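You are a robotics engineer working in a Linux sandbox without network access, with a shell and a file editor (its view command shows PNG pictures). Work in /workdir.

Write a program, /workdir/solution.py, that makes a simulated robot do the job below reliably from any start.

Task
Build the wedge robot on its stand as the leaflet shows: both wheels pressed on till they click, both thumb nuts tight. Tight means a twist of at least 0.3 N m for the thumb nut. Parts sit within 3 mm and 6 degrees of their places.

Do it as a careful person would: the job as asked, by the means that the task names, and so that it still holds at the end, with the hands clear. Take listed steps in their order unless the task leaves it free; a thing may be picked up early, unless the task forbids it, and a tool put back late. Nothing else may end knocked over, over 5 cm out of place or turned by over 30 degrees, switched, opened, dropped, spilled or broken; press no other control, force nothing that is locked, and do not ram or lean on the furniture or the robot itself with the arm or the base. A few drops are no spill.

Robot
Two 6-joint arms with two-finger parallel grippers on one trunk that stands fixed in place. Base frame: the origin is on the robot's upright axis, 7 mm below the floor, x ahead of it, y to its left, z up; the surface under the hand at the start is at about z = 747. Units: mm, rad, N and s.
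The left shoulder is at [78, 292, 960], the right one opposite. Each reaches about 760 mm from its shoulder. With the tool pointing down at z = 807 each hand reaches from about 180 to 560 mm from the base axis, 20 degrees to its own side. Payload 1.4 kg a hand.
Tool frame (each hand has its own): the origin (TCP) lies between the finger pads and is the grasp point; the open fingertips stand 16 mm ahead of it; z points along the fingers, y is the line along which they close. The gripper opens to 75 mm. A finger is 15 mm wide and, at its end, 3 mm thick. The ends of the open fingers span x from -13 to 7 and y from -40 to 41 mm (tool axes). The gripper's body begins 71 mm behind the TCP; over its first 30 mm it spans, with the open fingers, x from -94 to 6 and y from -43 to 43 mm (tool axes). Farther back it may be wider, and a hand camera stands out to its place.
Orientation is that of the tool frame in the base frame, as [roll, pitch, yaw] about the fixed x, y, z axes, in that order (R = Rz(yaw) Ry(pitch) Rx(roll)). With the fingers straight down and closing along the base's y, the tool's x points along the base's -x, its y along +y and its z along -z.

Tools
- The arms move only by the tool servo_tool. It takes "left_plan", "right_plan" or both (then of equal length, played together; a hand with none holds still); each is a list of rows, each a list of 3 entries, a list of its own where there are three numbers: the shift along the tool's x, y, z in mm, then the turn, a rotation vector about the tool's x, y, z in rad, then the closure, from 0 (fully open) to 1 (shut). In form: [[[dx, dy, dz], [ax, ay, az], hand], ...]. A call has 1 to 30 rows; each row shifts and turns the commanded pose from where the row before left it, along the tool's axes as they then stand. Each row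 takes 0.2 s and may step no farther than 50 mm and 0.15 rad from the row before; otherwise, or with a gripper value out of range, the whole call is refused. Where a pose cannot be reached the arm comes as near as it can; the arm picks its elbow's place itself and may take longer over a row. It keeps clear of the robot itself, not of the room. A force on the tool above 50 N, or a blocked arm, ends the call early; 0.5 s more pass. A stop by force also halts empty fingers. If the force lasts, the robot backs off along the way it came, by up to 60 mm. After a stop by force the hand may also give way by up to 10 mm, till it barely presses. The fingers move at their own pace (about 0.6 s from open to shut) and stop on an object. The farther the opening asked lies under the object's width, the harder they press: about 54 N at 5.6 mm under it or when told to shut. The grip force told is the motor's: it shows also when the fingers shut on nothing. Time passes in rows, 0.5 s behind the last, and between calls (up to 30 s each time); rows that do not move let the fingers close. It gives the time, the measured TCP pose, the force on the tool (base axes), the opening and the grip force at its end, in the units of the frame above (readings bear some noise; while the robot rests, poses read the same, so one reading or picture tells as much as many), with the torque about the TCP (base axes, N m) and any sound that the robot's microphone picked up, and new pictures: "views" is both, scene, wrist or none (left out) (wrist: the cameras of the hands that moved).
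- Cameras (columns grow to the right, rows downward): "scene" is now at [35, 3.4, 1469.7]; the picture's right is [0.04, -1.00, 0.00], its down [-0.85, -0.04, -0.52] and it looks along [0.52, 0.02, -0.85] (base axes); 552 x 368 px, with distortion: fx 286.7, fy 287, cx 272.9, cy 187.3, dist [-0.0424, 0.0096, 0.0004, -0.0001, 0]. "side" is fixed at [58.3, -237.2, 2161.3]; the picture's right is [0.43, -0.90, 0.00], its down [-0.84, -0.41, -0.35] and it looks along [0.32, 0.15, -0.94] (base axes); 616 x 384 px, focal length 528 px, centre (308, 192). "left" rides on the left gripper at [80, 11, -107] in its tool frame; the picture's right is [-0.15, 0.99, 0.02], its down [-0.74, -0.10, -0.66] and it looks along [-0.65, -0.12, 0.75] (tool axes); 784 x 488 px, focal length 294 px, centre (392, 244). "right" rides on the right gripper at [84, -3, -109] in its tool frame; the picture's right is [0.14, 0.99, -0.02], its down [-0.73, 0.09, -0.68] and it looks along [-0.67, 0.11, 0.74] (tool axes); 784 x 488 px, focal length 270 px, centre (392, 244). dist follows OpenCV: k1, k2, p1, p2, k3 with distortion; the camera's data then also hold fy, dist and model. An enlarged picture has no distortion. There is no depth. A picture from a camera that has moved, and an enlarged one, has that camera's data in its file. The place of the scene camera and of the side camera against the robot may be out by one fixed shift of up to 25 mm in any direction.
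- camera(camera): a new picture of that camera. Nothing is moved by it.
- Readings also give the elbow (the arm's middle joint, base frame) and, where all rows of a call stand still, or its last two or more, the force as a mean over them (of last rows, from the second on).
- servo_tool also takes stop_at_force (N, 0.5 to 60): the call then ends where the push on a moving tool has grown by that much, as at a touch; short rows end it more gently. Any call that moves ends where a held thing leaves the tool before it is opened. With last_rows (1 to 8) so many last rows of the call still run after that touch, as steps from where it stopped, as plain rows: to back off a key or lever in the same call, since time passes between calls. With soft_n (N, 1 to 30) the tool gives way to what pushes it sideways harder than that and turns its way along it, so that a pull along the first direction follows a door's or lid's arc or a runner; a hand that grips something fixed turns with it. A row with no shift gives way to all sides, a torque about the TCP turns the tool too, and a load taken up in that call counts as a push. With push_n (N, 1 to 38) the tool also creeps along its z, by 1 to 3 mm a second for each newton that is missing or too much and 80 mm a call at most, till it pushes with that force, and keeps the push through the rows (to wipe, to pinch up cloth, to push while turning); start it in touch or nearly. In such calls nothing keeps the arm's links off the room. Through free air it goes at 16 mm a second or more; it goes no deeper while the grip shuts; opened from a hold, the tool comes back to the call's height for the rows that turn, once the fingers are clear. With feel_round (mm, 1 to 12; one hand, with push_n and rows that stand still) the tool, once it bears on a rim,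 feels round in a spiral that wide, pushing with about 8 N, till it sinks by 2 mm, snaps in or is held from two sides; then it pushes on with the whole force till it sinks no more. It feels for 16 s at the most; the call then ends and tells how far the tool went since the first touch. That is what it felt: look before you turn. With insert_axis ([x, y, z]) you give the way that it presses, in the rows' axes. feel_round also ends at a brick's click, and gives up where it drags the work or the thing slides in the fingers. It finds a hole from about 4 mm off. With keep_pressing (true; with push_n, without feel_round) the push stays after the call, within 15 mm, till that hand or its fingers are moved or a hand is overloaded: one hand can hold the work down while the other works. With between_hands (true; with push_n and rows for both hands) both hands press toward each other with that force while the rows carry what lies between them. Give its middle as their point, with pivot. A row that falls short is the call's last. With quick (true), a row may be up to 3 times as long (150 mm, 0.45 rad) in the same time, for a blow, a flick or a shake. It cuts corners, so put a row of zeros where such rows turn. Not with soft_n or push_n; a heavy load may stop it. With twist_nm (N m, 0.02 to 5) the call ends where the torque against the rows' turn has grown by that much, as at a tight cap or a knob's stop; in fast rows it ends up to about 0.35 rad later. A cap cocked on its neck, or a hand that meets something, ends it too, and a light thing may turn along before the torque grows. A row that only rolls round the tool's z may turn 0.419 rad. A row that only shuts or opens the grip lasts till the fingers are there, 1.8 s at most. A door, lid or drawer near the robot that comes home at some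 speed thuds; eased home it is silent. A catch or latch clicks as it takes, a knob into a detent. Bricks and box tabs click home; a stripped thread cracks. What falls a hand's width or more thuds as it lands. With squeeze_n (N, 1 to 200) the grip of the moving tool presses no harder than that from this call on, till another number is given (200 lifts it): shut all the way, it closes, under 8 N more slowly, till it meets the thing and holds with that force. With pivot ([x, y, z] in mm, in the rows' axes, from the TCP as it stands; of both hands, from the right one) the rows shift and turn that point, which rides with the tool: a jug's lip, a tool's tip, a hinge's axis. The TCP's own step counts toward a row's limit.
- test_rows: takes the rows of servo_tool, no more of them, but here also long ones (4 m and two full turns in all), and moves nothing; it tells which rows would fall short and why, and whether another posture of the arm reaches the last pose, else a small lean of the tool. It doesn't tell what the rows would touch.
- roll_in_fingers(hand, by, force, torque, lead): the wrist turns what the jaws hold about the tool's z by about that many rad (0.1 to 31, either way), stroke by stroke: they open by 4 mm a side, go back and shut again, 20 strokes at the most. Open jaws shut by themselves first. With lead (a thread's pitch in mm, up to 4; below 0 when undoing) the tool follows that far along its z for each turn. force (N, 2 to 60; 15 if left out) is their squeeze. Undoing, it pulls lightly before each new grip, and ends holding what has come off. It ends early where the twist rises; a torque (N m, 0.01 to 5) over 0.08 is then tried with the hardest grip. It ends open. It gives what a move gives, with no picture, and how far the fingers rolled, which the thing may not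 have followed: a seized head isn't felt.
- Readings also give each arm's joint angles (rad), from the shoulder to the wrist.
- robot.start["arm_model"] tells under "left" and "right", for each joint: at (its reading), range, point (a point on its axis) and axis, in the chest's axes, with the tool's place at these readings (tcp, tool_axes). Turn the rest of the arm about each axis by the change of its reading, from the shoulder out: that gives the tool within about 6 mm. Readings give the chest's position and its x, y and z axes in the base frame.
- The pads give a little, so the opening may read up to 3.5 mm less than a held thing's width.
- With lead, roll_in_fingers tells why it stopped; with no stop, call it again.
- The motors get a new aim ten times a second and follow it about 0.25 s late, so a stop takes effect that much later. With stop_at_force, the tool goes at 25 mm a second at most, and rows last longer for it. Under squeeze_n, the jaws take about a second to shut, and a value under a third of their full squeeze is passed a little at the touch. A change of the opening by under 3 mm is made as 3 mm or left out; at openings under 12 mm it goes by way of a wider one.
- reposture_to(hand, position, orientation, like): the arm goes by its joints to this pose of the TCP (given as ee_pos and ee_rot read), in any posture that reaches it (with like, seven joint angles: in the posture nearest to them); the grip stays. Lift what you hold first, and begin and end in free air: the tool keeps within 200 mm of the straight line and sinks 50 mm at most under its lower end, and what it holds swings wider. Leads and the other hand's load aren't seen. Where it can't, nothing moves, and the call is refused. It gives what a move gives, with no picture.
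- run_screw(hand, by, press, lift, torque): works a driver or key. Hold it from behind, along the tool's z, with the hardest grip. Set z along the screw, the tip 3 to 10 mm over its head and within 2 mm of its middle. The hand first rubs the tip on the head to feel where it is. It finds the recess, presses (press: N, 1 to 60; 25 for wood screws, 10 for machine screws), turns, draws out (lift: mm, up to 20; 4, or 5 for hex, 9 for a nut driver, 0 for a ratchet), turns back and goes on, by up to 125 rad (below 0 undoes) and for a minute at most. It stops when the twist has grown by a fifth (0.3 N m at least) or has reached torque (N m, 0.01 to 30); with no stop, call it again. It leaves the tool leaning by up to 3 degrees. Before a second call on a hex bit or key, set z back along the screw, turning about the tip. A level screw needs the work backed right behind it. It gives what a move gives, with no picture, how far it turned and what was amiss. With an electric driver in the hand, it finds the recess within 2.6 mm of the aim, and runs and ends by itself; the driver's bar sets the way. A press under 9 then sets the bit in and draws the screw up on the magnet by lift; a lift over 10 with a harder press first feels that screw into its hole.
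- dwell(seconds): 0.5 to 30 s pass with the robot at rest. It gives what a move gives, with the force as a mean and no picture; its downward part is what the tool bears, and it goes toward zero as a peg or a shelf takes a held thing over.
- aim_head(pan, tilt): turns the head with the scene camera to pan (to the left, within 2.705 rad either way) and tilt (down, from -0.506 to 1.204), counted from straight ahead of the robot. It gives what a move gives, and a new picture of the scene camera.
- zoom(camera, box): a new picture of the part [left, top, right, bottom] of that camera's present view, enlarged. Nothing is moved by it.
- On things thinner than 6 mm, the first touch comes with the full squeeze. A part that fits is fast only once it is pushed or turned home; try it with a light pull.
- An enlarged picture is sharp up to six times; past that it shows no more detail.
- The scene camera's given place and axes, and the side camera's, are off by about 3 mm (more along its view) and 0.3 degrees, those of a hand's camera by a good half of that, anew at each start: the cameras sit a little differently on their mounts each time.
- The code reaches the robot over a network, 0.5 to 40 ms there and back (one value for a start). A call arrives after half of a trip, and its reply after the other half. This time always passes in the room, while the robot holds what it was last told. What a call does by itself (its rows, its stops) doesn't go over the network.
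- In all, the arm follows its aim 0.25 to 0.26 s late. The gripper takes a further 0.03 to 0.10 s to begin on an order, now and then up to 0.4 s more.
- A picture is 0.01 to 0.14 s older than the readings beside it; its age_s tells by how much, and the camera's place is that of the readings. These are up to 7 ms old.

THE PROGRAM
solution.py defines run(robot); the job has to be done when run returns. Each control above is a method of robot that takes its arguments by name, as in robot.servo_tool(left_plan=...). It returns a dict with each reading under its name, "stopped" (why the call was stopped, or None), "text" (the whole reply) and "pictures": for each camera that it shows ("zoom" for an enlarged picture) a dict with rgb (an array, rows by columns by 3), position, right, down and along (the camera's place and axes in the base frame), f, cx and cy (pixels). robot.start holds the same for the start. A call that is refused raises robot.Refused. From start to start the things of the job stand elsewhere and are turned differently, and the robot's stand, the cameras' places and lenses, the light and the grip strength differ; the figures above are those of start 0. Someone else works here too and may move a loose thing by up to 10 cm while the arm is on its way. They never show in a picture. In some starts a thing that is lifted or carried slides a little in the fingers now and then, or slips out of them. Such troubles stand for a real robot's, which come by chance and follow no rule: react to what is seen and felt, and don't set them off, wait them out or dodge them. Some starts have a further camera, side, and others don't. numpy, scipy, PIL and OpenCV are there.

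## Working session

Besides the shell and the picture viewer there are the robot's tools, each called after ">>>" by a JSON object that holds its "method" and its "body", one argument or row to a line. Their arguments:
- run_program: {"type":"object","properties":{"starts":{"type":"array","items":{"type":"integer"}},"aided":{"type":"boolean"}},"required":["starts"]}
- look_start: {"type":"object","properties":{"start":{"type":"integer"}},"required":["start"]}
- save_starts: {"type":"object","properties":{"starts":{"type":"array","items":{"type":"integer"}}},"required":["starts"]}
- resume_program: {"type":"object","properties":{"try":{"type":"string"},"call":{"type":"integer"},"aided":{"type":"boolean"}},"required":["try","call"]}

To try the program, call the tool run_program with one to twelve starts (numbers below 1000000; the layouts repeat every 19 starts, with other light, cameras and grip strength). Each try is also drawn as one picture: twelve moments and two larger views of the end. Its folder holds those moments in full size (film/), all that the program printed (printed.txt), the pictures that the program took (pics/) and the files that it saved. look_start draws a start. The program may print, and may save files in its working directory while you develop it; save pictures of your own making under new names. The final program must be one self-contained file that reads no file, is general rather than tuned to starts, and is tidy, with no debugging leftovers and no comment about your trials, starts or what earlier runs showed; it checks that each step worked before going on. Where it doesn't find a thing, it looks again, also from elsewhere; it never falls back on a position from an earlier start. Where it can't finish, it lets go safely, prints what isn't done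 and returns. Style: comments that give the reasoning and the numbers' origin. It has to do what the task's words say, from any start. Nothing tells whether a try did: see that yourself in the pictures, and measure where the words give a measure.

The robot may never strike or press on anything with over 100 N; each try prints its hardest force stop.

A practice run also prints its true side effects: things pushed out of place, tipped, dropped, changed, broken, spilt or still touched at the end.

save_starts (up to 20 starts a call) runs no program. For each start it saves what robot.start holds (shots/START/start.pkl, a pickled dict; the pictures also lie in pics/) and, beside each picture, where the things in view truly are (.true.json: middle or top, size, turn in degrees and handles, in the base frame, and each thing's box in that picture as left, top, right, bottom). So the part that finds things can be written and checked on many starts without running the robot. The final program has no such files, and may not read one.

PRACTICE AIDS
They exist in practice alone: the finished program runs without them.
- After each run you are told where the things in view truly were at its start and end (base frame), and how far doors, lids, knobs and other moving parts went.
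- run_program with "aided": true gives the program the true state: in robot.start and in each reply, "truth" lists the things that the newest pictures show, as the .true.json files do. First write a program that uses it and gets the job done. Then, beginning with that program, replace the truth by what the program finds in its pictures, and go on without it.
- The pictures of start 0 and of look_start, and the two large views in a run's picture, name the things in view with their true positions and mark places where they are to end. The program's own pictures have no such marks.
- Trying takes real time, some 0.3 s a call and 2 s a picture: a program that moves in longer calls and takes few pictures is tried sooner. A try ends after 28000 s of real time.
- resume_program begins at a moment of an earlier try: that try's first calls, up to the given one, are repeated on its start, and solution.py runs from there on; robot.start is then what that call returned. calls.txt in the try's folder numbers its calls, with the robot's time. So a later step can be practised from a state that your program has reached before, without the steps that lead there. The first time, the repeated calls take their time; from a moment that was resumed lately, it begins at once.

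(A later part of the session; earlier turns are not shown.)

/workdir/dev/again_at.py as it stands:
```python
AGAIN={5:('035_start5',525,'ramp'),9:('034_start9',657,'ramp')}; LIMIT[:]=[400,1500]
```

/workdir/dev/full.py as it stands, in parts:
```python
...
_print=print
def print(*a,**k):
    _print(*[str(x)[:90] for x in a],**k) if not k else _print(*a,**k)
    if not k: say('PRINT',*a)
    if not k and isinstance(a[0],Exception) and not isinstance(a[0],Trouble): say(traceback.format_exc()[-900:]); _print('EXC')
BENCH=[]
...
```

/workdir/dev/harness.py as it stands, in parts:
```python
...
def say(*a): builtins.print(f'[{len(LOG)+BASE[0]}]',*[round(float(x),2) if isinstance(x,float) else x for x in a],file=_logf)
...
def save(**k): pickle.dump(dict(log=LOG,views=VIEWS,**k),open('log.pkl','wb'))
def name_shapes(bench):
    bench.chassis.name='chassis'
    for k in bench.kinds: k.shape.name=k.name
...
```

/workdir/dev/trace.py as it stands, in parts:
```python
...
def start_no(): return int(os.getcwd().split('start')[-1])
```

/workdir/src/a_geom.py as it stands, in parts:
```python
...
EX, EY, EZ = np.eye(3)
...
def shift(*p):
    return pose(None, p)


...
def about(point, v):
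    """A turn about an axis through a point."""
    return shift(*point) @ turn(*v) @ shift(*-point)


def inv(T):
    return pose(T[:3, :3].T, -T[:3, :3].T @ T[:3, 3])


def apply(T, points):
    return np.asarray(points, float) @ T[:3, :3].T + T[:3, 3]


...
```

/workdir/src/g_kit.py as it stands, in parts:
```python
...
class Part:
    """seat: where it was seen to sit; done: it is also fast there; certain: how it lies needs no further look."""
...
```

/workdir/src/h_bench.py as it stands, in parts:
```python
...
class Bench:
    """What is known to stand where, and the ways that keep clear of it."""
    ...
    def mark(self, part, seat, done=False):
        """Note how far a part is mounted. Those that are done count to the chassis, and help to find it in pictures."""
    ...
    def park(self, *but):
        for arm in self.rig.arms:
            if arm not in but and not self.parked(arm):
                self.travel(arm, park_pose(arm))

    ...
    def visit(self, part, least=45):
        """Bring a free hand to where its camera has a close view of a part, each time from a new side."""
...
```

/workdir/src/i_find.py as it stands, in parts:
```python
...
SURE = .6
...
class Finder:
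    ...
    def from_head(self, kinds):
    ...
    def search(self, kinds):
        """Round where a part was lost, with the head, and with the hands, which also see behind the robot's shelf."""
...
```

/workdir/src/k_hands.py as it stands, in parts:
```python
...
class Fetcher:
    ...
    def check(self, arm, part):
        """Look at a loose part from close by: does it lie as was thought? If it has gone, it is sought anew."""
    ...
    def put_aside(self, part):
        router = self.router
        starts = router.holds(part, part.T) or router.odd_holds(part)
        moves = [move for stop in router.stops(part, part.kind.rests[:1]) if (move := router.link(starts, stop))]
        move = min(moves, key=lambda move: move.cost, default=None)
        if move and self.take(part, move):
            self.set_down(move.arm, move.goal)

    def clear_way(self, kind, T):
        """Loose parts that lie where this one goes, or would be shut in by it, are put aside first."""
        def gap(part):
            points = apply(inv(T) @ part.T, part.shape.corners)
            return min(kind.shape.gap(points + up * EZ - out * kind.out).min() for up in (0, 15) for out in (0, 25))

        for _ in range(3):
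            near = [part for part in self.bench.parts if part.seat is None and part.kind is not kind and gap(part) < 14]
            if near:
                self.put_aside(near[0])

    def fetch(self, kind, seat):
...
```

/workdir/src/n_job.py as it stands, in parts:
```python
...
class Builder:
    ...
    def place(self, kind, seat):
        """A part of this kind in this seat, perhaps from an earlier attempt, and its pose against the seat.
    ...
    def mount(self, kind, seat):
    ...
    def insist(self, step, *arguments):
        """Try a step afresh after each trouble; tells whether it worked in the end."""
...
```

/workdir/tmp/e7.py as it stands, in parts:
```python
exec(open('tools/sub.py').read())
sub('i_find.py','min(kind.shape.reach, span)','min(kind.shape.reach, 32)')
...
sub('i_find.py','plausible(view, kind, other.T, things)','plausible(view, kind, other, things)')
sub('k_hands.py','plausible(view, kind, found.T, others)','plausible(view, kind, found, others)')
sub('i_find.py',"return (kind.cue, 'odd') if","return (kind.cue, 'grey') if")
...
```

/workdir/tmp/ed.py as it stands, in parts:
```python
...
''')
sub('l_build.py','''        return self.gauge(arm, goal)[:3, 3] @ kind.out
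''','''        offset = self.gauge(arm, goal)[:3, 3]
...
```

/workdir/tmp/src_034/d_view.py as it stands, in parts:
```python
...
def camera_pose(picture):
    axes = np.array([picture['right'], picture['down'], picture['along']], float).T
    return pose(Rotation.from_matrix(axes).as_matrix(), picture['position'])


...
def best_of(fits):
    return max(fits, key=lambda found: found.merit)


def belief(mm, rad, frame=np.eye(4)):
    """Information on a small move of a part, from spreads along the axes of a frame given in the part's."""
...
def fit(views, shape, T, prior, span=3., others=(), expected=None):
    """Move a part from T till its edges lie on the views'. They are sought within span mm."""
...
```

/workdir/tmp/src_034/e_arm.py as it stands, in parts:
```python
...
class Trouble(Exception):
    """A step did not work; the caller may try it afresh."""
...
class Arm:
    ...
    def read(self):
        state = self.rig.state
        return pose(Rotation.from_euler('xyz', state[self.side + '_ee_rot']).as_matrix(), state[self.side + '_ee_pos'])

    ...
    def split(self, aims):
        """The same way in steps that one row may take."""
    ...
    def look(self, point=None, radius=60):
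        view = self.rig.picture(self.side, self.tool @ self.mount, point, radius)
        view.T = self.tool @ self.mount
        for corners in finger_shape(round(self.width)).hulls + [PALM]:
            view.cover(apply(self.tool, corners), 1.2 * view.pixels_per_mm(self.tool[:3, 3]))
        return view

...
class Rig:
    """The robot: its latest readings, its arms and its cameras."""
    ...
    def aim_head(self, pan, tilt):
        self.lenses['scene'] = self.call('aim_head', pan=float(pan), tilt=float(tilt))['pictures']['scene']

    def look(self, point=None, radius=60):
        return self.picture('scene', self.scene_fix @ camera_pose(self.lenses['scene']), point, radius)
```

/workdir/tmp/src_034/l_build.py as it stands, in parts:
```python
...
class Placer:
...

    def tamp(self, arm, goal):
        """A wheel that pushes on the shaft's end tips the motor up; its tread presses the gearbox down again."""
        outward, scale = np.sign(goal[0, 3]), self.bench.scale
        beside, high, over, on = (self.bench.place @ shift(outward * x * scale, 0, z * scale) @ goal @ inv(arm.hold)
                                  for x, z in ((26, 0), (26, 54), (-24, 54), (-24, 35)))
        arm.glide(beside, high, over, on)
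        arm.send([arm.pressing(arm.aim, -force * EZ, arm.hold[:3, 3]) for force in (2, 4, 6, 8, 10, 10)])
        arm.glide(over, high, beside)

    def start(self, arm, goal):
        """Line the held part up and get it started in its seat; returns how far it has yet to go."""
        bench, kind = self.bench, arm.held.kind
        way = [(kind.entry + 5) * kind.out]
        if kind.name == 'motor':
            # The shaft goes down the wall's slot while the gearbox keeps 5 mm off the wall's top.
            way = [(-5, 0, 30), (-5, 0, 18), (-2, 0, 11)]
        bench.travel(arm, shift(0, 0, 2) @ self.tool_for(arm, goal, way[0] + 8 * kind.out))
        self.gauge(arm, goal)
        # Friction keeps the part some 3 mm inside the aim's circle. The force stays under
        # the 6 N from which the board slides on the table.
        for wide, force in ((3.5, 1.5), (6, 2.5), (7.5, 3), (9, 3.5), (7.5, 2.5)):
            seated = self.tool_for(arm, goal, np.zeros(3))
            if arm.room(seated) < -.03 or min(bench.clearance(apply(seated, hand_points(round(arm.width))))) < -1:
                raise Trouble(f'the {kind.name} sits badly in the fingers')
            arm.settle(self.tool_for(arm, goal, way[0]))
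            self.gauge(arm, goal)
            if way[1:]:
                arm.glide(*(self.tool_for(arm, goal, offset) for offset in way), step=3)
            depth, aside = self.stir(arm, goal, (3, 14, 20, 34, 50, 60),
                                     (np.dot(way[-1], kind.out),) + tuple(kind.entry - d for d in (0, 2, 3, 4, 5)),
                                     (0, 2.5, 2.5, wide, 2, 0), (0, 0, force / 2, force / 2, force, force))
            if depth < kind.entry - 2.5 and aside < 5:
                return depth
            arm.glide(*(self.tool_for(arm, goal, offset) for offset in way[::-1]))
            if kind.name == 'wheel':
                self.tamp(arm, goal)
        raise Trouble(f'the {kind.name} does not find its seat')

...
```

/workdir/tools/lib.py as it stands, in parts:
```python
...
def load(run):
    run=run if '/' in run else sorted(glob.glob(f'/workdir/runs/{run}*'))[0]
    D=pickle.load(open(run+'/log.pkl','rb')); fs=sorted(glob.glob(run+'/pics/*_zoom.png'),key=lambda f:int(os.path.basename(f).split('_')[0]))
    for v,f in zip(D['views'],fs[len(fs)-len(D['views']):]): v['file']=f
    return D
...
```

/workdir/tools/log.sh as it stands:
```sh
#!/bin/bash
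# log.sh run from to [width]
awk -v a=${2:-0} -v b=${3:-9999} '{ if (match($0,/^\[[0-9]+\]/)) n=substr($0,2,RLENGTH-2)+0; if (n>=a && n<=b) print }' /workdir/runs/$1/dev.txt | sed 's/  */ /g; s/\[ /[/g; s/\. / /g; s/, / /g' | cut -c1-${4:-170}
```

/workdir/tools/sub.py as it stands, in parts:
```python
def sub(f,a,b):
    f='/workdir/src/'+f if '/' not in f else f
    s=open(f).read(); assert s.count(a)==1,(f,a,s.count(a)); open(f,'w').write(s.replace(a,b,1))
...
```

```bash
cd /workdir && cat > tmp/e8.py <<'EOF'
exec(open('tools/sub.py').read())
sub('l_build.py','''    def tamp(self''','''    def levered(self, arm, goal):
        """A wheel also gets forward where its face has levered the shaft out of the way."""
        bench, motor = self.bench, self.bench.kinds[0]
        T, heel = bench.place @ motor.seats[int(goal[0, 3] > 0)], bench.scale * np.array((-45, 0, -8))
        view, others = arm.look(T[:3, 3], 65), [(bench.chassis, bench.place), (arm.held.shape, arm.tool @ arm.hold)]
        prior = belief(1, (.1, .04, .08), shift(*heel))
        found = best_of(fit([view], motor.shape, T @ about(heel, -angle * EY), prior, 4, others)
                        for angle in (0, .14, .28, .42))
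        # From above, the height of the shaft's end is seen to some 5 mm.
        return found.support > SURE and apply(inv(T) @ found.T, 18 * EX)[2] > 8

    def tamp(self''')
sub('l_build.py','''            if depth < kind.entry - 2.5 and aside < 5:
''','''            if depth < kind.entry - 2.5 and aside < 5 and not (kind.name == 'wheel' and self.levered(arm, goal)):
''')
sub('k_hands.py','''        for _ in range(3):
            near = [part for part in self.bench.parts if part.seat is None and part.kind is not kind and gap(part) < 14]
            if near:
                self.put_aside(near[0])
''','''        for _ in range(8):
            self.finder.search(list(self.finder.lost))
            near = [part for part in self.bench.parts if part.seat is None and part.kind is not kind and gap(part) < 14]
            if not near:
                return
            if near[0].certain:
                self.put_aside(near[0])
            else:
                self.check(self.bench.visit(near[0]), near[0])
''')
EOF
python3 tmp/e8.py; awk 'length>120' src/*.py
cat > dev/again2.py <<'EOF'
# resume a clean run after trouble with the n-th job: AGAIN = {start: (survey run, call, jobs done, side)}
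def run(robot):
    try:
        name,call,done,side=AGAIN[start_no()]; D=pickle.load(open(f'/workdir/runs/{name}/log.pkl','rb')); BASE[0]=call
        class F: start=D['start']
        rig=Rig(F); rig.robot=robot; rig.aim_head(0,1.05)
        for a,d in zip(rig.arms,D['arms']): a.__dict__.update(d); a.aim=a.read; a.closure=1-min(a.width,75)/75
        v=[v for v in D['views'] if v['camera']=='scene' and v['n']>50][0]
        rig.scene_fix=v['T']@inv(camera_pose(rig.lenses['scene']))
        s=D['scale']; b=Bench(rig,s,D['board']@shift(0,10*s,20*s)); name_shapes(b); BENCH.append(b); K={k.name:k for k in b.kinds}
        jobs=[(k,seat) for k in b.kinds for seat in k.seats]
        for k,seat in jobs[:done]: p=Part(k,b.place@seat); p.certain=True; b.parts.append(p); b.mark(p,seat,True)
        k,seat=jobs[done]; P=Part(k,b.place@seat@shift(0,0,-8)); P.certain=True; b.parts.append(P)
        B=Builder(b); B.fetcher.finder.from_head(b.kinds); first=[1]
        def step(*job):
            if first: first.pop(); raise Trouble('start')
            B.mount(*job)
        print(B.insist(step,k,seat)); b.park()
    except (Exception,Halt): say(traceback.format_exc()[-700:]); _print('CRASH',traceback.format_exc()[-200:])
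    finally: save(scale=D['scale'],place=b.place,parts=[(p.kind.name,p.T,p.seat,p.done) for p in b.parts])
EOF
echo "AGAIN={111:('043_start111',167,2,'right')}; LIMIT[:]=[260,1500]" > dev/again_at.py; tools/build.sh dev/trace.py dev/full.py dev/again2.py dev/again_at.py
```

```text
(no output)
```

>>> {"method": "resume_program", "body": {
  "try": "042_start111",
  "call": 165,
  "aided": true
}}

```text
start 111: the program ran to its end; ended at 847 s after 200 calls; force stops 0; side effects: none; picture: runs/044_start111/film.png
truly, at the start (base frame, mm): gear motor middle [338.0, 80.0, 763.0], turned -117.0 degrees; gear motor middle [369.0, -225.0, 763.0], turned 7.0 degrees; battery pack middle [233.0, -10.0, 762.0], turned 136.0 degrees; radio receiver middle [379.0, 266.0, 761.0], turned -102.0 degrees; front ramp middle [430.0, 138.0, 768.0], turned -151.0 degrees; top plate middle [471.0, -329.0, 762.0], turned -99.0 degrees; robot wheel middle [274.0, 119.0, 775.0], turned -86.0 degrees; robot wheel middle [292.0, -272.0, 775.0], turned -177.0 degrees; thumb nut middle [226.0, -85.0, 760.0], turned -100.0 degrees; thumb nut middle [254.0, -408.0, 760.0], turned 55.0 degrees; robot chassis middle [382.0, -73.0, 792.0], turned -87.0 degrees; wedge work board middle [372.0, -74.0, 761.0], turned -87.0 degrees; wedge robot leaflet middle [708.0, -137.0, 876.0], turned -88.0 degrees
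truly, at the end (base frame, mm): gear motor middle [412.0, -22.0, 787.0], turned -118.0 degrees; gear motor middle [416.0, -123.0, 786.0], turned -87.0 degrees; battery pack middle [233.0, -10.0, 762.0], turned 136.0 degrees; radio receiver middle [379.0, 265.0, 761.0], turned -102.0 degrees; front ramp middle [430.0, 138.0, 768.0], turned -151.0 degrees; top plate middle [471.0, -330.0, 762.0], turned -99.0 degrees; robot wheel middle [316.0, -388.0, 775.0], turned 31.0 degrees; robot wheel middle [410.0, 5.0, 788.0], turned 9.0 degrees; thumb nut middle [226.0, -85.0, 760.0], turned -100.0 degrees; thumb nut middle [254.0, -408.0, 760.0], turned 55.0 degrees
start
the motor is not seen where it was left
the wheel does not find its seat
True
```

```bash
cd /workdir && tools/log.sh 044_start111 185 370 125 | grep -v "identify\|clings\|play\|watch" | sed 's/chassis\[.*//; s/ F\[.*//' | awk '{printf "%s; ",$0}' | cut -c1-6000
```

```text
[185] visit motor@[422 -21 785.] right [411 -7 839.]; [188] add motor@[424 -26 792.]; [188] PRINT the motor is not seen where it was left; [192] visit motor@[424 -26 792.] right [412 -12 847.]; [193] inspect [-3.7 -1.9 14.4 4.9 -21.6 -0.8] moto 0.86/222 chas 0.67/1593 motor[414 -24 795] y-75 t69 ; [195] check True wheel@[420 6 777.] certain True whee 0.85/39; [202] take True width 45.3; [211] set_down ; [211] put_aside wheel@[337 -392 774.]; [213] visit motor@[424 -26 792.] right [429 -32 846.]; [214] check True motor@[421 -25 793.] certain True moto 0.84/221; [214] next_move motor@[421 -25 793.] right cost 4.9 w 21 open 43 lean 15 last True to [421 -10 783.]; [216] check True motor@[422 -26 792.] certain True moto 0.87/192; [222] take True width 20.1; [224] gauge [-0.3 3.9 40.9 0 -1.1 0 ] moto 0.95/143 chas 0.80/1341; [226] gauge [-2.2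 6.5 29.2 0.8 0.5 0.4] moto 0.96/141 chas 0.79/1348; [230] gauge [-1.2 -0.1 4.5 -0.9 0.5 0.1] moto 0.71/127 chas 0.76/1258; [232] gauge [-0.4 -0.2 0.3 0.1 -0.2 -0 ] moto 0.92/118 chas 0.78/1279; [238] inspect [-0.4 -0.3 0.2 0.6 0.1 -0 ] moto 0.89/182 chas 0.78/1495 motor[412 -22 786] y-29 t89 ; [240] inspect [0.1 -0.2 -0.5 0.9 -0 -0.2] moto 0.88/196 chas 0.79/1585 motor[412 -22 786] y-29 t89 ; [248] press right; [249] inspect [-0.1 0 -0.4 0.9 0.6 0.2] moto 0.88/185 chas 0.82/1511 motor[412 -22 786] y-76 t90 ; [249] mount ed motor t=603; [249] next_move wheel@[304 -275 774.] right cost 2.9 w 46 open 68 lean 0 last True to [419 4 784.]; [251] check True wheel@[305 -277 776.] certain True whee 0.97/226; [257] take True width 44.6; [259] gauge [26.5 -2.1 4.1 0.3 -0.5 -0.1] whee 0.90/216 chas 0.79/918; [261] gauge [16.8 0.4 -0 -0.2 -0.1 0.4] whee 0.89/202 chas 0.83/981; [264] gauge [10.3 -0.4 -0.4 -0.4 -0.6 0 ] whee 0.82/131 chas 0.79/1029; [270] gauge [14.1 -1.1 0.7 0.1 0.2 -0.2] whee 0.87/201 chas 0.80/1013; [273] gauge [8.2 -2 0.9 -0.6 0.2 -0.4] whee 0.90/124 chas 0.69/1036; [280] gauge [14.5 -1.1 -0.3 -0.1 0.3 -0.2] whee 0.86/201 chas 0.83/1007; [283] gauge [9.1 -2.8 2 -0.9 -0.3 0.1] whee 0.83/131 chas 0.69/1040; [290] gauge [13.3 -0.5 -1.3 0 0.5 0.1] whee 0.77/201 chas 0.82/996; [293] gauge [4.1 -4.1 2.1 -0.5 1.6 -0.6] whee 0.84/107 chas 0.67/1064; [300] gauge [15.2 0.7 0.1 0.3 -0.4 0.4] whee 0.88/201 chas 0.82/996; [303] gauge [8.5 -4.6 2.7 -0.7 0.1 0.1] whee 0.84/134 chas 0.70/1047; [307] PRINT the wheel does not find its seat; [318] set_down ; [320] visit motor@[422 -25 785.] right [417 -16 839.]; [321] inspect [-0.7 -0.3 -0.3 -4.8 -2.6 -0.1] moto 0.82/157 chas 0.69/1716 motor[412 -23 786] y-46 t89 ; [323] inspect [-0.2 -0.1 -0.3 1 -0.4 -0 ] moto 0.90/187 chas 0.81/1533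 motor[412 -23 786] y-46 t89 ; [331] press right; [332] inspect [-0.1 0 -0.6 1 0.4 0.2] moto 0.85/186 chas 0.81/1517 motor[412 -23 786] y-64 t90 ; [332] mount ed motor t=1004; [332] next_move wheel@[307 -276 777.] right cost 2.9 w 46 open 68 lean -0 last True to [420 3 784.]; [334] check True wheel@[306 -278 776.] certain True whee 0.97/225; [339] take True width 45.0; [341] gauge [26.3 -1.8 3.2 -0 -0.1 -0.2] whee 0.90/217 chas 0.79/906; [343] gauge [16.7 -0.3 -0.3 -0.3 -0.2 -0 ] whee 0.88/201 chas 0.83/981; [346] gauge [1.5 -0.2 -1.1 0.3 1.7 -0.4] whee 0.95/93 chas 0.80/1118; [349] gauge [1.4 -0.5 1.2 -0.2 -0.2 -0 ] whee 0.97/86 chas 0.80/1119; [355] inspect [0.9 -0 0.3 -15.3 -0 -0 ] whee 0.86/115 chas 0.79/1292 wheel[410 5 787] y14 t88 ; [357] inspect [0.7 0.3 1.1 -15.7 -1 0.2] whee 0.83/138 chas 0.64/1690 wheel[410 5 787] y14 t88 ; [361] TEXT heard: snap; [365] snap right; [366] inspect [-0.1 0.2 1.8 -15.6 -0.4 -0 ] whee 0.80/149 chas 0.64/1682 wheel[410 5 788] y9 t89 ; [366] mount ed wheel t=1120; [366] PRINT True; 
```

```bash
cd /workdir && cat tools/stirs.py | head -20; cat dev/xw.py | head -40; cat > tmp/t4.py <<'EOF'
import glob,re,collections
N=collections.Counter();S=collections.Counter()
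for r in sorted(glob.glob('/workdir/runs/0*/dev.txt')):
    if r.split('/')[3][:3] not in('028','030','034','035','038','044'): continue
    seq=[];out=[]
    for l in open(r):
        m=re.search(r'gauge \[(.*?)\] whee',l)
        if m:
            v=list(map(float,m.group(1).split()))
            if v[0]>21: seq=[]; out.append('|')
            seq.append(v)
            if len(seq)>2 and len(seq)%2==1 and seq[-2][0]>11.5:
                k=len(seq)//2; ok=v[0]<7; N[k]+=1; S[k]+=ok
                out.append(f"({seq[-2][1]:.0f},{seq[-2][2]:.0f})"+('OK' if ok else f"{v[1]:.0f},{v[2]:.0f}"))
    print(r.split('/')[3][2:],''.join(out).replace('-0','0'))
print({k:(S[k],N[k]) for k in N})
EOF
python3 tmp/t4.py
```

```text
# stirs.py prefix: for each insertion the lateral offsets of the failed stirs
import re,glob,sys,pickle,numpy as np,collections
A=collections.defaultdict(list); E={'whee':12,'moto':8,'rece':7,'batt':7,'ramp':27,'plat':15,'nut':11}
for f in sorted(glob.glob(f'/workdir/runs/{sys.argv[1]}*/dev.txt')):
    L=pickle.load(open(f[:-7]+'log.pkl','rb')); s=L['scale']; L=L['log']; cur=None
    for l in open(f):
        if 'take True' in l: cur=[]
        m=re.match(r'\[(\d+)\] gauge \[(.*?)\] (\w+)',l)
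        if m and cur is not None and m[3] in E:
            n=int(m[1])-1
            while L[n]['name']=='zoom': n-=1
            rows=lambda e:len(e['args'].get('left_plan') or e['args'].get('right_plan') or [])
            if rows(L[n])<30 or (rows(L[n-1])<30 and 'peck' not in l): continue
            v=np.array(m[2].split(),float); k=m[3]; ax=0 if k=='whee' else 2
            if v[ax]<E[k]*s-2.5: A[k].append(cur); cur=None
            else: cur.append('%.0f,%.0f'%tuple(np.delete(v[:3],ax)))
for k in A: print(k,dict(collections.Counter(len(c)+1 for c in A[k])),' | '.join(' '.join(c) for c in A[k] if c))
LIMIT[:]=[1500,3300]
def tamp(P,arm,goal):
    b=P.bench; s=b.scale; sg=np.sign(goal[0,3])
    at=lambda x,z: b.place@shift(sg*x,0,z)@goal@inv(arm.hold)
    arm.glide(at(24,0),step=4); arm.glide(at(24,50),at(-24*s,50),step=12); arm.glide(at(-24*s,35*s),step=4)
    arm.send([arm.pressing(arm.aim,-f*EZ,arm.hold[:3,3]) for f in (2,4,6,6)]); arm.glide(at(-24*s,52),at(26,52),at(26,0),step=12)
def motor_truth(goal,b):
    c=[x for x in LOG[-1]['truth'] or [] if 'motor' in x['name']]
    return min(c,key=lambda x:norm(x['centre']-(b.place@goal)[:3,3]))['tilt']
def trial(P,arm,goal,way):
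    kind=arm.held.kind; e=kind.entry; lead=np.zeros(3); out=[]
    P.gauge(arm,goal); out.append(f'm{motor_truth(goal,P.bench)}')
    for k in range(4 if way=='A' else 9):
        spot=.5*np.sqrt(max(0,k-2))*np.array([0,np.cos(2.4*k),np.sin(2.4*k)])*(way!='A')
        aimed=shift(*(spot+lead))@goal
        if way=='A':
            wide,force=((3.5,1.5),(6,2.5),(7.5,3),(9,3.5))[k]
            arm.settle(P.tool_for(arm,goal,(e+5)*EX))
            depth,aside=P.stir(arm,aimed,(3,14,20,34,50,60),(e+5,e,e-2,e-3,e-4,e-5),(0,2.5,2.5,wide,2,0),(0,0,force/2,force/2,force,force))
        elif way=='B':
            arm.glide(P.tool_for(arm,aimed,(e+9)*EX),P.tool_for(arm,shift(0,6,6)@aimed,(e+12)*EX))
            depth,aside=P.stir(arm,aimed,(1,8,12,15),(e+8,e-2,e-4,e-4),(0,0,0,0),(0,0,2,2))
        elif way=='C':
            arm.glide(P.tool_for(arm,aimed,(e+9)*EX))
            depth,aside=P.stir(arm,aimed,(2,8,18,26,30),(e+7,e+2,e-1,e-4,e-4),(6,3,3,2,0),(0,0,0,1.5,2))
        m=aside+lead+spot
        if depth<e-2.5: out.append(f'IN{k+1} d{depth:.0f}'); break
        out.append(f'({m[1]:.1f},{m[2]:.1f},d{depth-e:.1f},m{motor_truth(goal,P.bench)})')
        if way!='A': lead=lead-(aside+lead)*max(.5,1/(k+1))
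    say('TRIAL',way,*out); tamp(P,arm,goal)
def run(robot):
    try:
        rig=Rig(robot); B=Builder(survey(rig,0)); b=B.bench; name_shapes(b); B.insist(B.fetcher.finder.search,b.kinds)
        for job in B.open_seats()[:2]: B.insist(B.mount,*job)
        for kind,seat in B.open_seats()[:2]:
            todo=list('BCA'*5)
            def work():
                arm,goal=B.fetcher.fetch(kind,seat); say('WHEEL',arm.side,seat[0,3])
                b.travel(arm,B.placer.tool_for(arm,goal,26*EX))
                while todo: trial(B.placer,arm,goal,todo[0]); todo.pop(0)
8_start0 |(-4,2)0,0(0,-1)OK|(-2,-2)OK
8_start1 |(-1,1)-1,1(0,1)-1,-2(0,-1)-2,2(-1,0)-2,3|(2,1)-2,-1(-2,1)-1,-2(1,-2)-3,0(-1,-1)-3,3|(-2,4)0,-4(1,-3)OK|(-2,-2)0,-2(0,1)OK
8_start10 |(2,-1)OK|(3,0)OK
8_start11 |(-2,2)OK|(0,-2)OK
8_start12 |(0,-2)OK|(0,-1)OK
8_start13 (-1,1)OK|(-1,0)OK
8_start14 |(0,-1)OK|(-2,0)OK
8_start15 |(-2,2)1,-4(0,0)-1,-1(0,0)OK|(1,1)OK
0_start1 |(-2,-1)OK|(0,-2)-1,-1(0,1)0,-1(0,0)-1,-1(-1,0)-1,-1(-2,1)0,-1(1,0)-1,-1|(0,-1)-1,0(-1,0)0,-1(0,0)-2,-1(-1,1)2,-1(0,0)OK
0_start10 |(1,-3)4,2(-1,3)1,-1(-1,2)3,-2(2,-2)0,1(0,1)2,0(1,1)0,0|(-1,-1)OK|(0,0)0,-2(-2,-3)OK
0_start16 |(1,0)OK|(0,0)-2,-2(0,0)-2,-1(-2,0)OK
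0_start17 |(-1,1)OK|(-1,0)OK
4_start2 
4_start3 |(0,-1)OK|(1,-1)OK
4_start4 |(2,-4)OK|(-2,-3)OK
4_start9 |(3,-1)OK|(0,1)OK
5_start12 |(0,-1)OK|(-1,-1)OK
5_start2 |(4,-1)OK|(-1,0)OK
5_start5 |(0,-1)OK|(1,1)OK
5_start9 
8_start9 |(-1,2)3,-4(2,-4)OK
4_start111 |(0,0)0,0(-1,1)-2,1(-1,0)-3,2(0,-1)OK(1,0)-5,3|(0,0)OK
{1: (30, 43), 2: (5, 13), 3: (2, 8), 4: (1, 6), 5: (1, 4), 6: (0, 2)}
```

```bash
cd /workdir && cat tools/build.sh && grep -n "3.5, 1.5" -n src/*.py && awk 'length>120' src/*.py; wc -l src/*.py
```

```text
#!/bin/bash
# build.sh [experiment files...]
cd /workdir; cat src/*.py > solution.py
if [ $# -gt 0 ]; then cat dev/harness.py "$@" >> solution.py; fi
python3 -m py_compile solution.py
src/l_build.py:125:        for wide, force in ((3.5, 1.5), (6, 2.5), (7.5, 3), (9, 3.5), (7.5, 2.5)):
   112 src/a_geom.py
   160 src/b_shape.py
   129 src/c_parts.py
   252 src/d_view.py
   289 src/e_arm.py
   146 src/f_cal.py
   123 src/g_kit.py
   161 src/h_bench.py
   275 src/i_find.py
   114 src/j_route.py
   181 src/k_hands.py
   170 src/l_build.py
   204 src/m_fast.py
   128 src/n_job.py
  2444 total
```

```bash
cd /workdir && cat src/l_build.py
```

```text
# ------------------------------------------------------ seating the parts

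def lock(view, shape, T, others, spin=.012):
    """Fit something that is known to some millimetres, and to spin rad about its z."""
    prior, ray = belief(3, (.012, .012, spin)), unit(apply(T, shape.middle) - view.T[:3, 3])
    found = best_of([fit([view], shape, T, prior, 2.5, others), fit([view], shape, T, prior, 6, others)])
    for span, enough in ((9, .75), (20, SURE)):
        if found.support < enough:
            guesses = [shift(*(ray * farther * span)) @ T for farther in (-.45, 0, .45)]
            found = best_of([found, seek(view, shape, guesses, prior, span, others, grain=.9)])
    return found


class Placer:
    """Brings a held part into its seat."""

    def __init__(self, bench, fetcher):
        self.bench, self.fetcher = bench, fetcher

    def locate(self, view, others, over=None):
        """The chassis in a view, or None where too little of it shows, as from over the loose plate."""
        if over and over.kind.name == 'plate' and not over.done:
            return None
        found = lock(view, self.bench.assembly, self.bench.place, others)
        # The more edge is in view, the less of it can fit by chance.
        return found.T if found.length > 180 and found.support > .5 + 45 / found.length else None

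    def watch(self, arm):
        """The other hand looks from the side, where the held part hides the chassis from its own hand's camera."""
        bench, part = self.bench, arm.held
        other, = (a for a in bench.rig.arms if a is not arm)
        middle = apply(bench.place, 25 * EZ)
        if bench.parked(other):
            busy = apply(arm.tool, hand_points(round(arm.width)))
            options = []
            for way, distance, lean in product(range(50, 131, 10), (190, 220, 250), (10, 20)):
                R = rz(other.sign * (way - 180) * DEG) @ TOOL_DOWN
                T = pose(R @ rotv([0, -lean * DEG, 0]), middle + distance * R[:, 0] + 55 * EZ)
                points = apply(T, hand_points(OPENING))
                apart = norm(points[::3, None] - busy[::3], axis=2).min()
                if other.room(T) > .05 and min(bench.clearance(points)) > 12 and apart > 60:
                    options.append((abs(way - 90) + distance / 2 - lean + bench.behind(points), T))
            if not options:
                return None
            other.closure = 0.
            bench.travel(other, min(options, key=lambda option: option[0])[1])
        view = other.look(middle, 100)
        held = arm.tool @ arm.hold
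        seen = lock(view, part.shape, held, bench.things() + [(finger_shape(round(arm.width)), arm.tool)])
        chassis = self.locate(view, bench.loose() + [(part.shape, seen.T)])
        if chassis is None or seen.support < SURE:
            return None
        return held @ inv(seen.T) @ chassis

    def gauge(self, arm, goal):
        """The held part's pose against its goal. Both come from one picture, so the arm's errors drop out."""
        bench, part = self.bench, arm.held
        middle = apply(arm.tool @ arm.hold, part.shape.middle)
        view = arm.look((2 * middle + bench.place[:3, 3]) / 3, max(65, .8 * part.shape.reach))
        self.fetcher.in_hand(arm, view, bench.things())
        chassis = self.locate(view, bench.loose() + [(part.shape, arm.tool @ arm.hold)], part)
        if chassis is None:
            chassis = self.watch(arm)
        if chassis is not None:
            bench.move_chassis(chassis)
        return inv(bench.place @ goal) @ arm.tool @ arm.hold

    def tool_for(self, arm, goal, offset):
        return self.bench.place @ goal @ shift(*offset) @ inv(arm.hold)

    def stir(self, arm, goal, rows, depths, radii, forces):
        """Press the part toward its seat while the aim circles, as one feels a peg into its hole.

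        Depth, radius and force are given at these rows and run evenly between them.
        Returns how far out of its seat and how far aside the part then is.
        """
        kind, seat = arm.held.kind, self.bench.place @ goal
        across = np.roll(kind.out, 1)
        point = apply(arm.hold, np.zeros(3) if kind.name == 'ramp' else kind.shape.middle)
        aims = []
        for row in range(rows[-1]):
            depth, radius, force = (np.interp(row, rows, values) for values in (depths, radii, forces))
            offset = depth * kind.out + rotv(row * np.pi / 3 * kind.out) @ across * radius
            # A part that goes on two studs has to find its heading as well.
            twist = .005 * radius * np.sin(.45 * row) * (kind.name in ('ramp', 'plate'))
            aim = arm.aim_for(seat @ shift(*offset) @ turn(0, 0, twist) @ inv(arm.hold))
            aims.append(arm.pressing(aim, -force * seat[:3, :3] @ kind.out, point))
        arm.send(aims)
        offset = self.gauge(arm, goal)[:3, 3]
        return offset @ kind.out, norm(np.cross(offset, kind.out))

    def levered(self, arm, goal):
        """A wheel also gets forward where its face has levered the shaft out of the way."""
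        bench, motor = self.bench, self.bench.kinds[0]
        T, heel = bench.place @ motor.seats[int(goal[0, 3] > 0)], bench.scale * np.array((-45, 0, -8))
        view, others = arm.look(T[:3, 3], 65), [(bench.chassis, bench.place), (arm.held.shape, arm.tool @ arm.hold)]
        prior = belief(1, (.1, .04, .08), shift(*heel))
        found = best_of(fit([view], motor.shape, T @ about(heel, -angle * EY), prior, 4, others)
                        for angle in (0, .14, .28, .42))
        # From above, the height of the shaft's end is seen to some 5 mm.
        return found.support > SURE and apply(inv(T) @ found.T, 18 * EX)[2] > 8

    def tamp(self, arm, goal):
        """A wheel that pushes on the shaft's end tips the motor up; its tread presses the gearbox down again."""
        outward, scale = np.sign(goal[0, 3]), self.bench.scale
        beside, high, over, on = (self.bench.place @ shift(outward * x * scale, 0, z * scale) @ goal @ inv(arm.hold)
                                  for x, z in ((26, 0), (26, 54), (-24, 54), (-24, 35)))
        arm.glide(beside, high, over, on)
        arm.send([arm.pressing(arm.aim, -force * EZ, arm.hold[:3, 3]) for force in (2, 4, 6, 8, 10, 10)])
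        arm.glide(over, high, beside)

    def start(self, arm, goal):
        """Line the held part up and get it started in its seat; returns how far it has yet to go."""
        bench, kind = self.bench, arm.held.kind
        way = [(kind.entry + 5) * kind.out]
        if kind.name == 'motor':
            # The shaft goes down the wall's slot while the gearbox keeps 5 mm off the wall's top.
            way = [(-5, 0, 30), (-5, 0, 18), (-2, 0, 11)]
        bench.travel(arm, shift(0, 0, 2) @ self.tool_for(arm, goal, way[0] + 8 * kind.out))
        self.gauge(arm, goal)
        # Friction keeps the part some 3 mm inside the aim's circle. The force stays under
        # the 6 N from which the board slides on the table.
        for wide, force in ((3.5, 1.5), (6, 2.5), (7.5, 3), (9, 3.5), (7.5, 2.5)):
            seated = self.tool_for(arm, goal, np.zeros(3))
            if arm.room(seated) < -.03 or min(bench.clearance(apply(seated, hand_points(round(arm.width))))) < -1:
                raise Trouble(f'the {kind.name} sits badly in the fingers')
            arm.settle(self.tool_for(arm, goal, way[0]))
            self.gauge(arm, goal)
            if way[1:]:
                arm.glide(*(self.tool_for(arm, goal, offset) for offset in way), step=3)
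            depth, aside = self.stir(arm, goal, (3, 14, 20, 34, 50, 60),
                                     (np.dot(way[-1], kind.out),) + tuple(kind.entry - d for d in (0, 2, 3, 4, 5)),
                                     (0, 2.5, 2.5, wide, 2, 0), (0, 0, force / 2, force / 2, force, force))
            if depth < kind.entry - 2.5 and aside < 5 and not (kind.name == 'wheel' and self.levered(arm, goal)):
                return depth
            arm.glide(*(self.tool_for(arm, goal, offset) for offset in way[::-1]))
            if kind.name == 'wheel':
                self.tamp(arm, goal)
        raise Trouble(f'the {kind.name} does not find its seat')

    def push_in(self, arm, goal, depth):
        """A force that meets nothing throws the soft wrist aside, so it is put on only where the part sticks."""
        force = arm.held.kind.force
        for share in () if arm.held.kind.name == 'nut' else (0, .5, 1):
            depth, _ = self.stir(arm, goal, (0, 18, 26, 30), (depth - 3, -2, -1, 0), (2, 2.5, 1, 0),
                                 (share * force, share * force, force, force))
            if depth < 3:
                break
        self.fetcher.let_go(arm)

    def inspect(self, arm, part, goal):
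        """The pose of a part against its goal, as this hand sees it after letting go."""
        bench = self.bench
        view = arm.look((2 * part.middle + bench.place[:3, 3]) / 3, max(70, part.shape.reach))
        yaws, spin = (part.kind.yaws(np.eye(4), 20), .2) if part.kind.name == 'nut' else ([0], .012)
        found = best_of(lock(view, part.shape, part.T @ turn(0, 0, yaw), bench.things(part), spin) for yaw in yaws)
        if found.support < .8:
            tilted = seek(view, part.shape, [part.T], belief(4, .1), 9, bench.things(part), grain=.9)
            found = tilted if tilted.merit > found.merit + .08 else found
        if found.support < SURE:
            if part.looks:
                self.fetcher.finder.lose(arm, part)
            raise Trouble(f'the {part.kind.name} is not seen where it was left')
        chassis = self.locate(view, bench.loose(part) + [(part.shape, found.T)] * (not part.done), part)
        if chassis is not None:
            bench.move_chassis(chassis)
        part.T, part.looks = found.T, []
        return inv(bench.place @ goal) @ found.T
```

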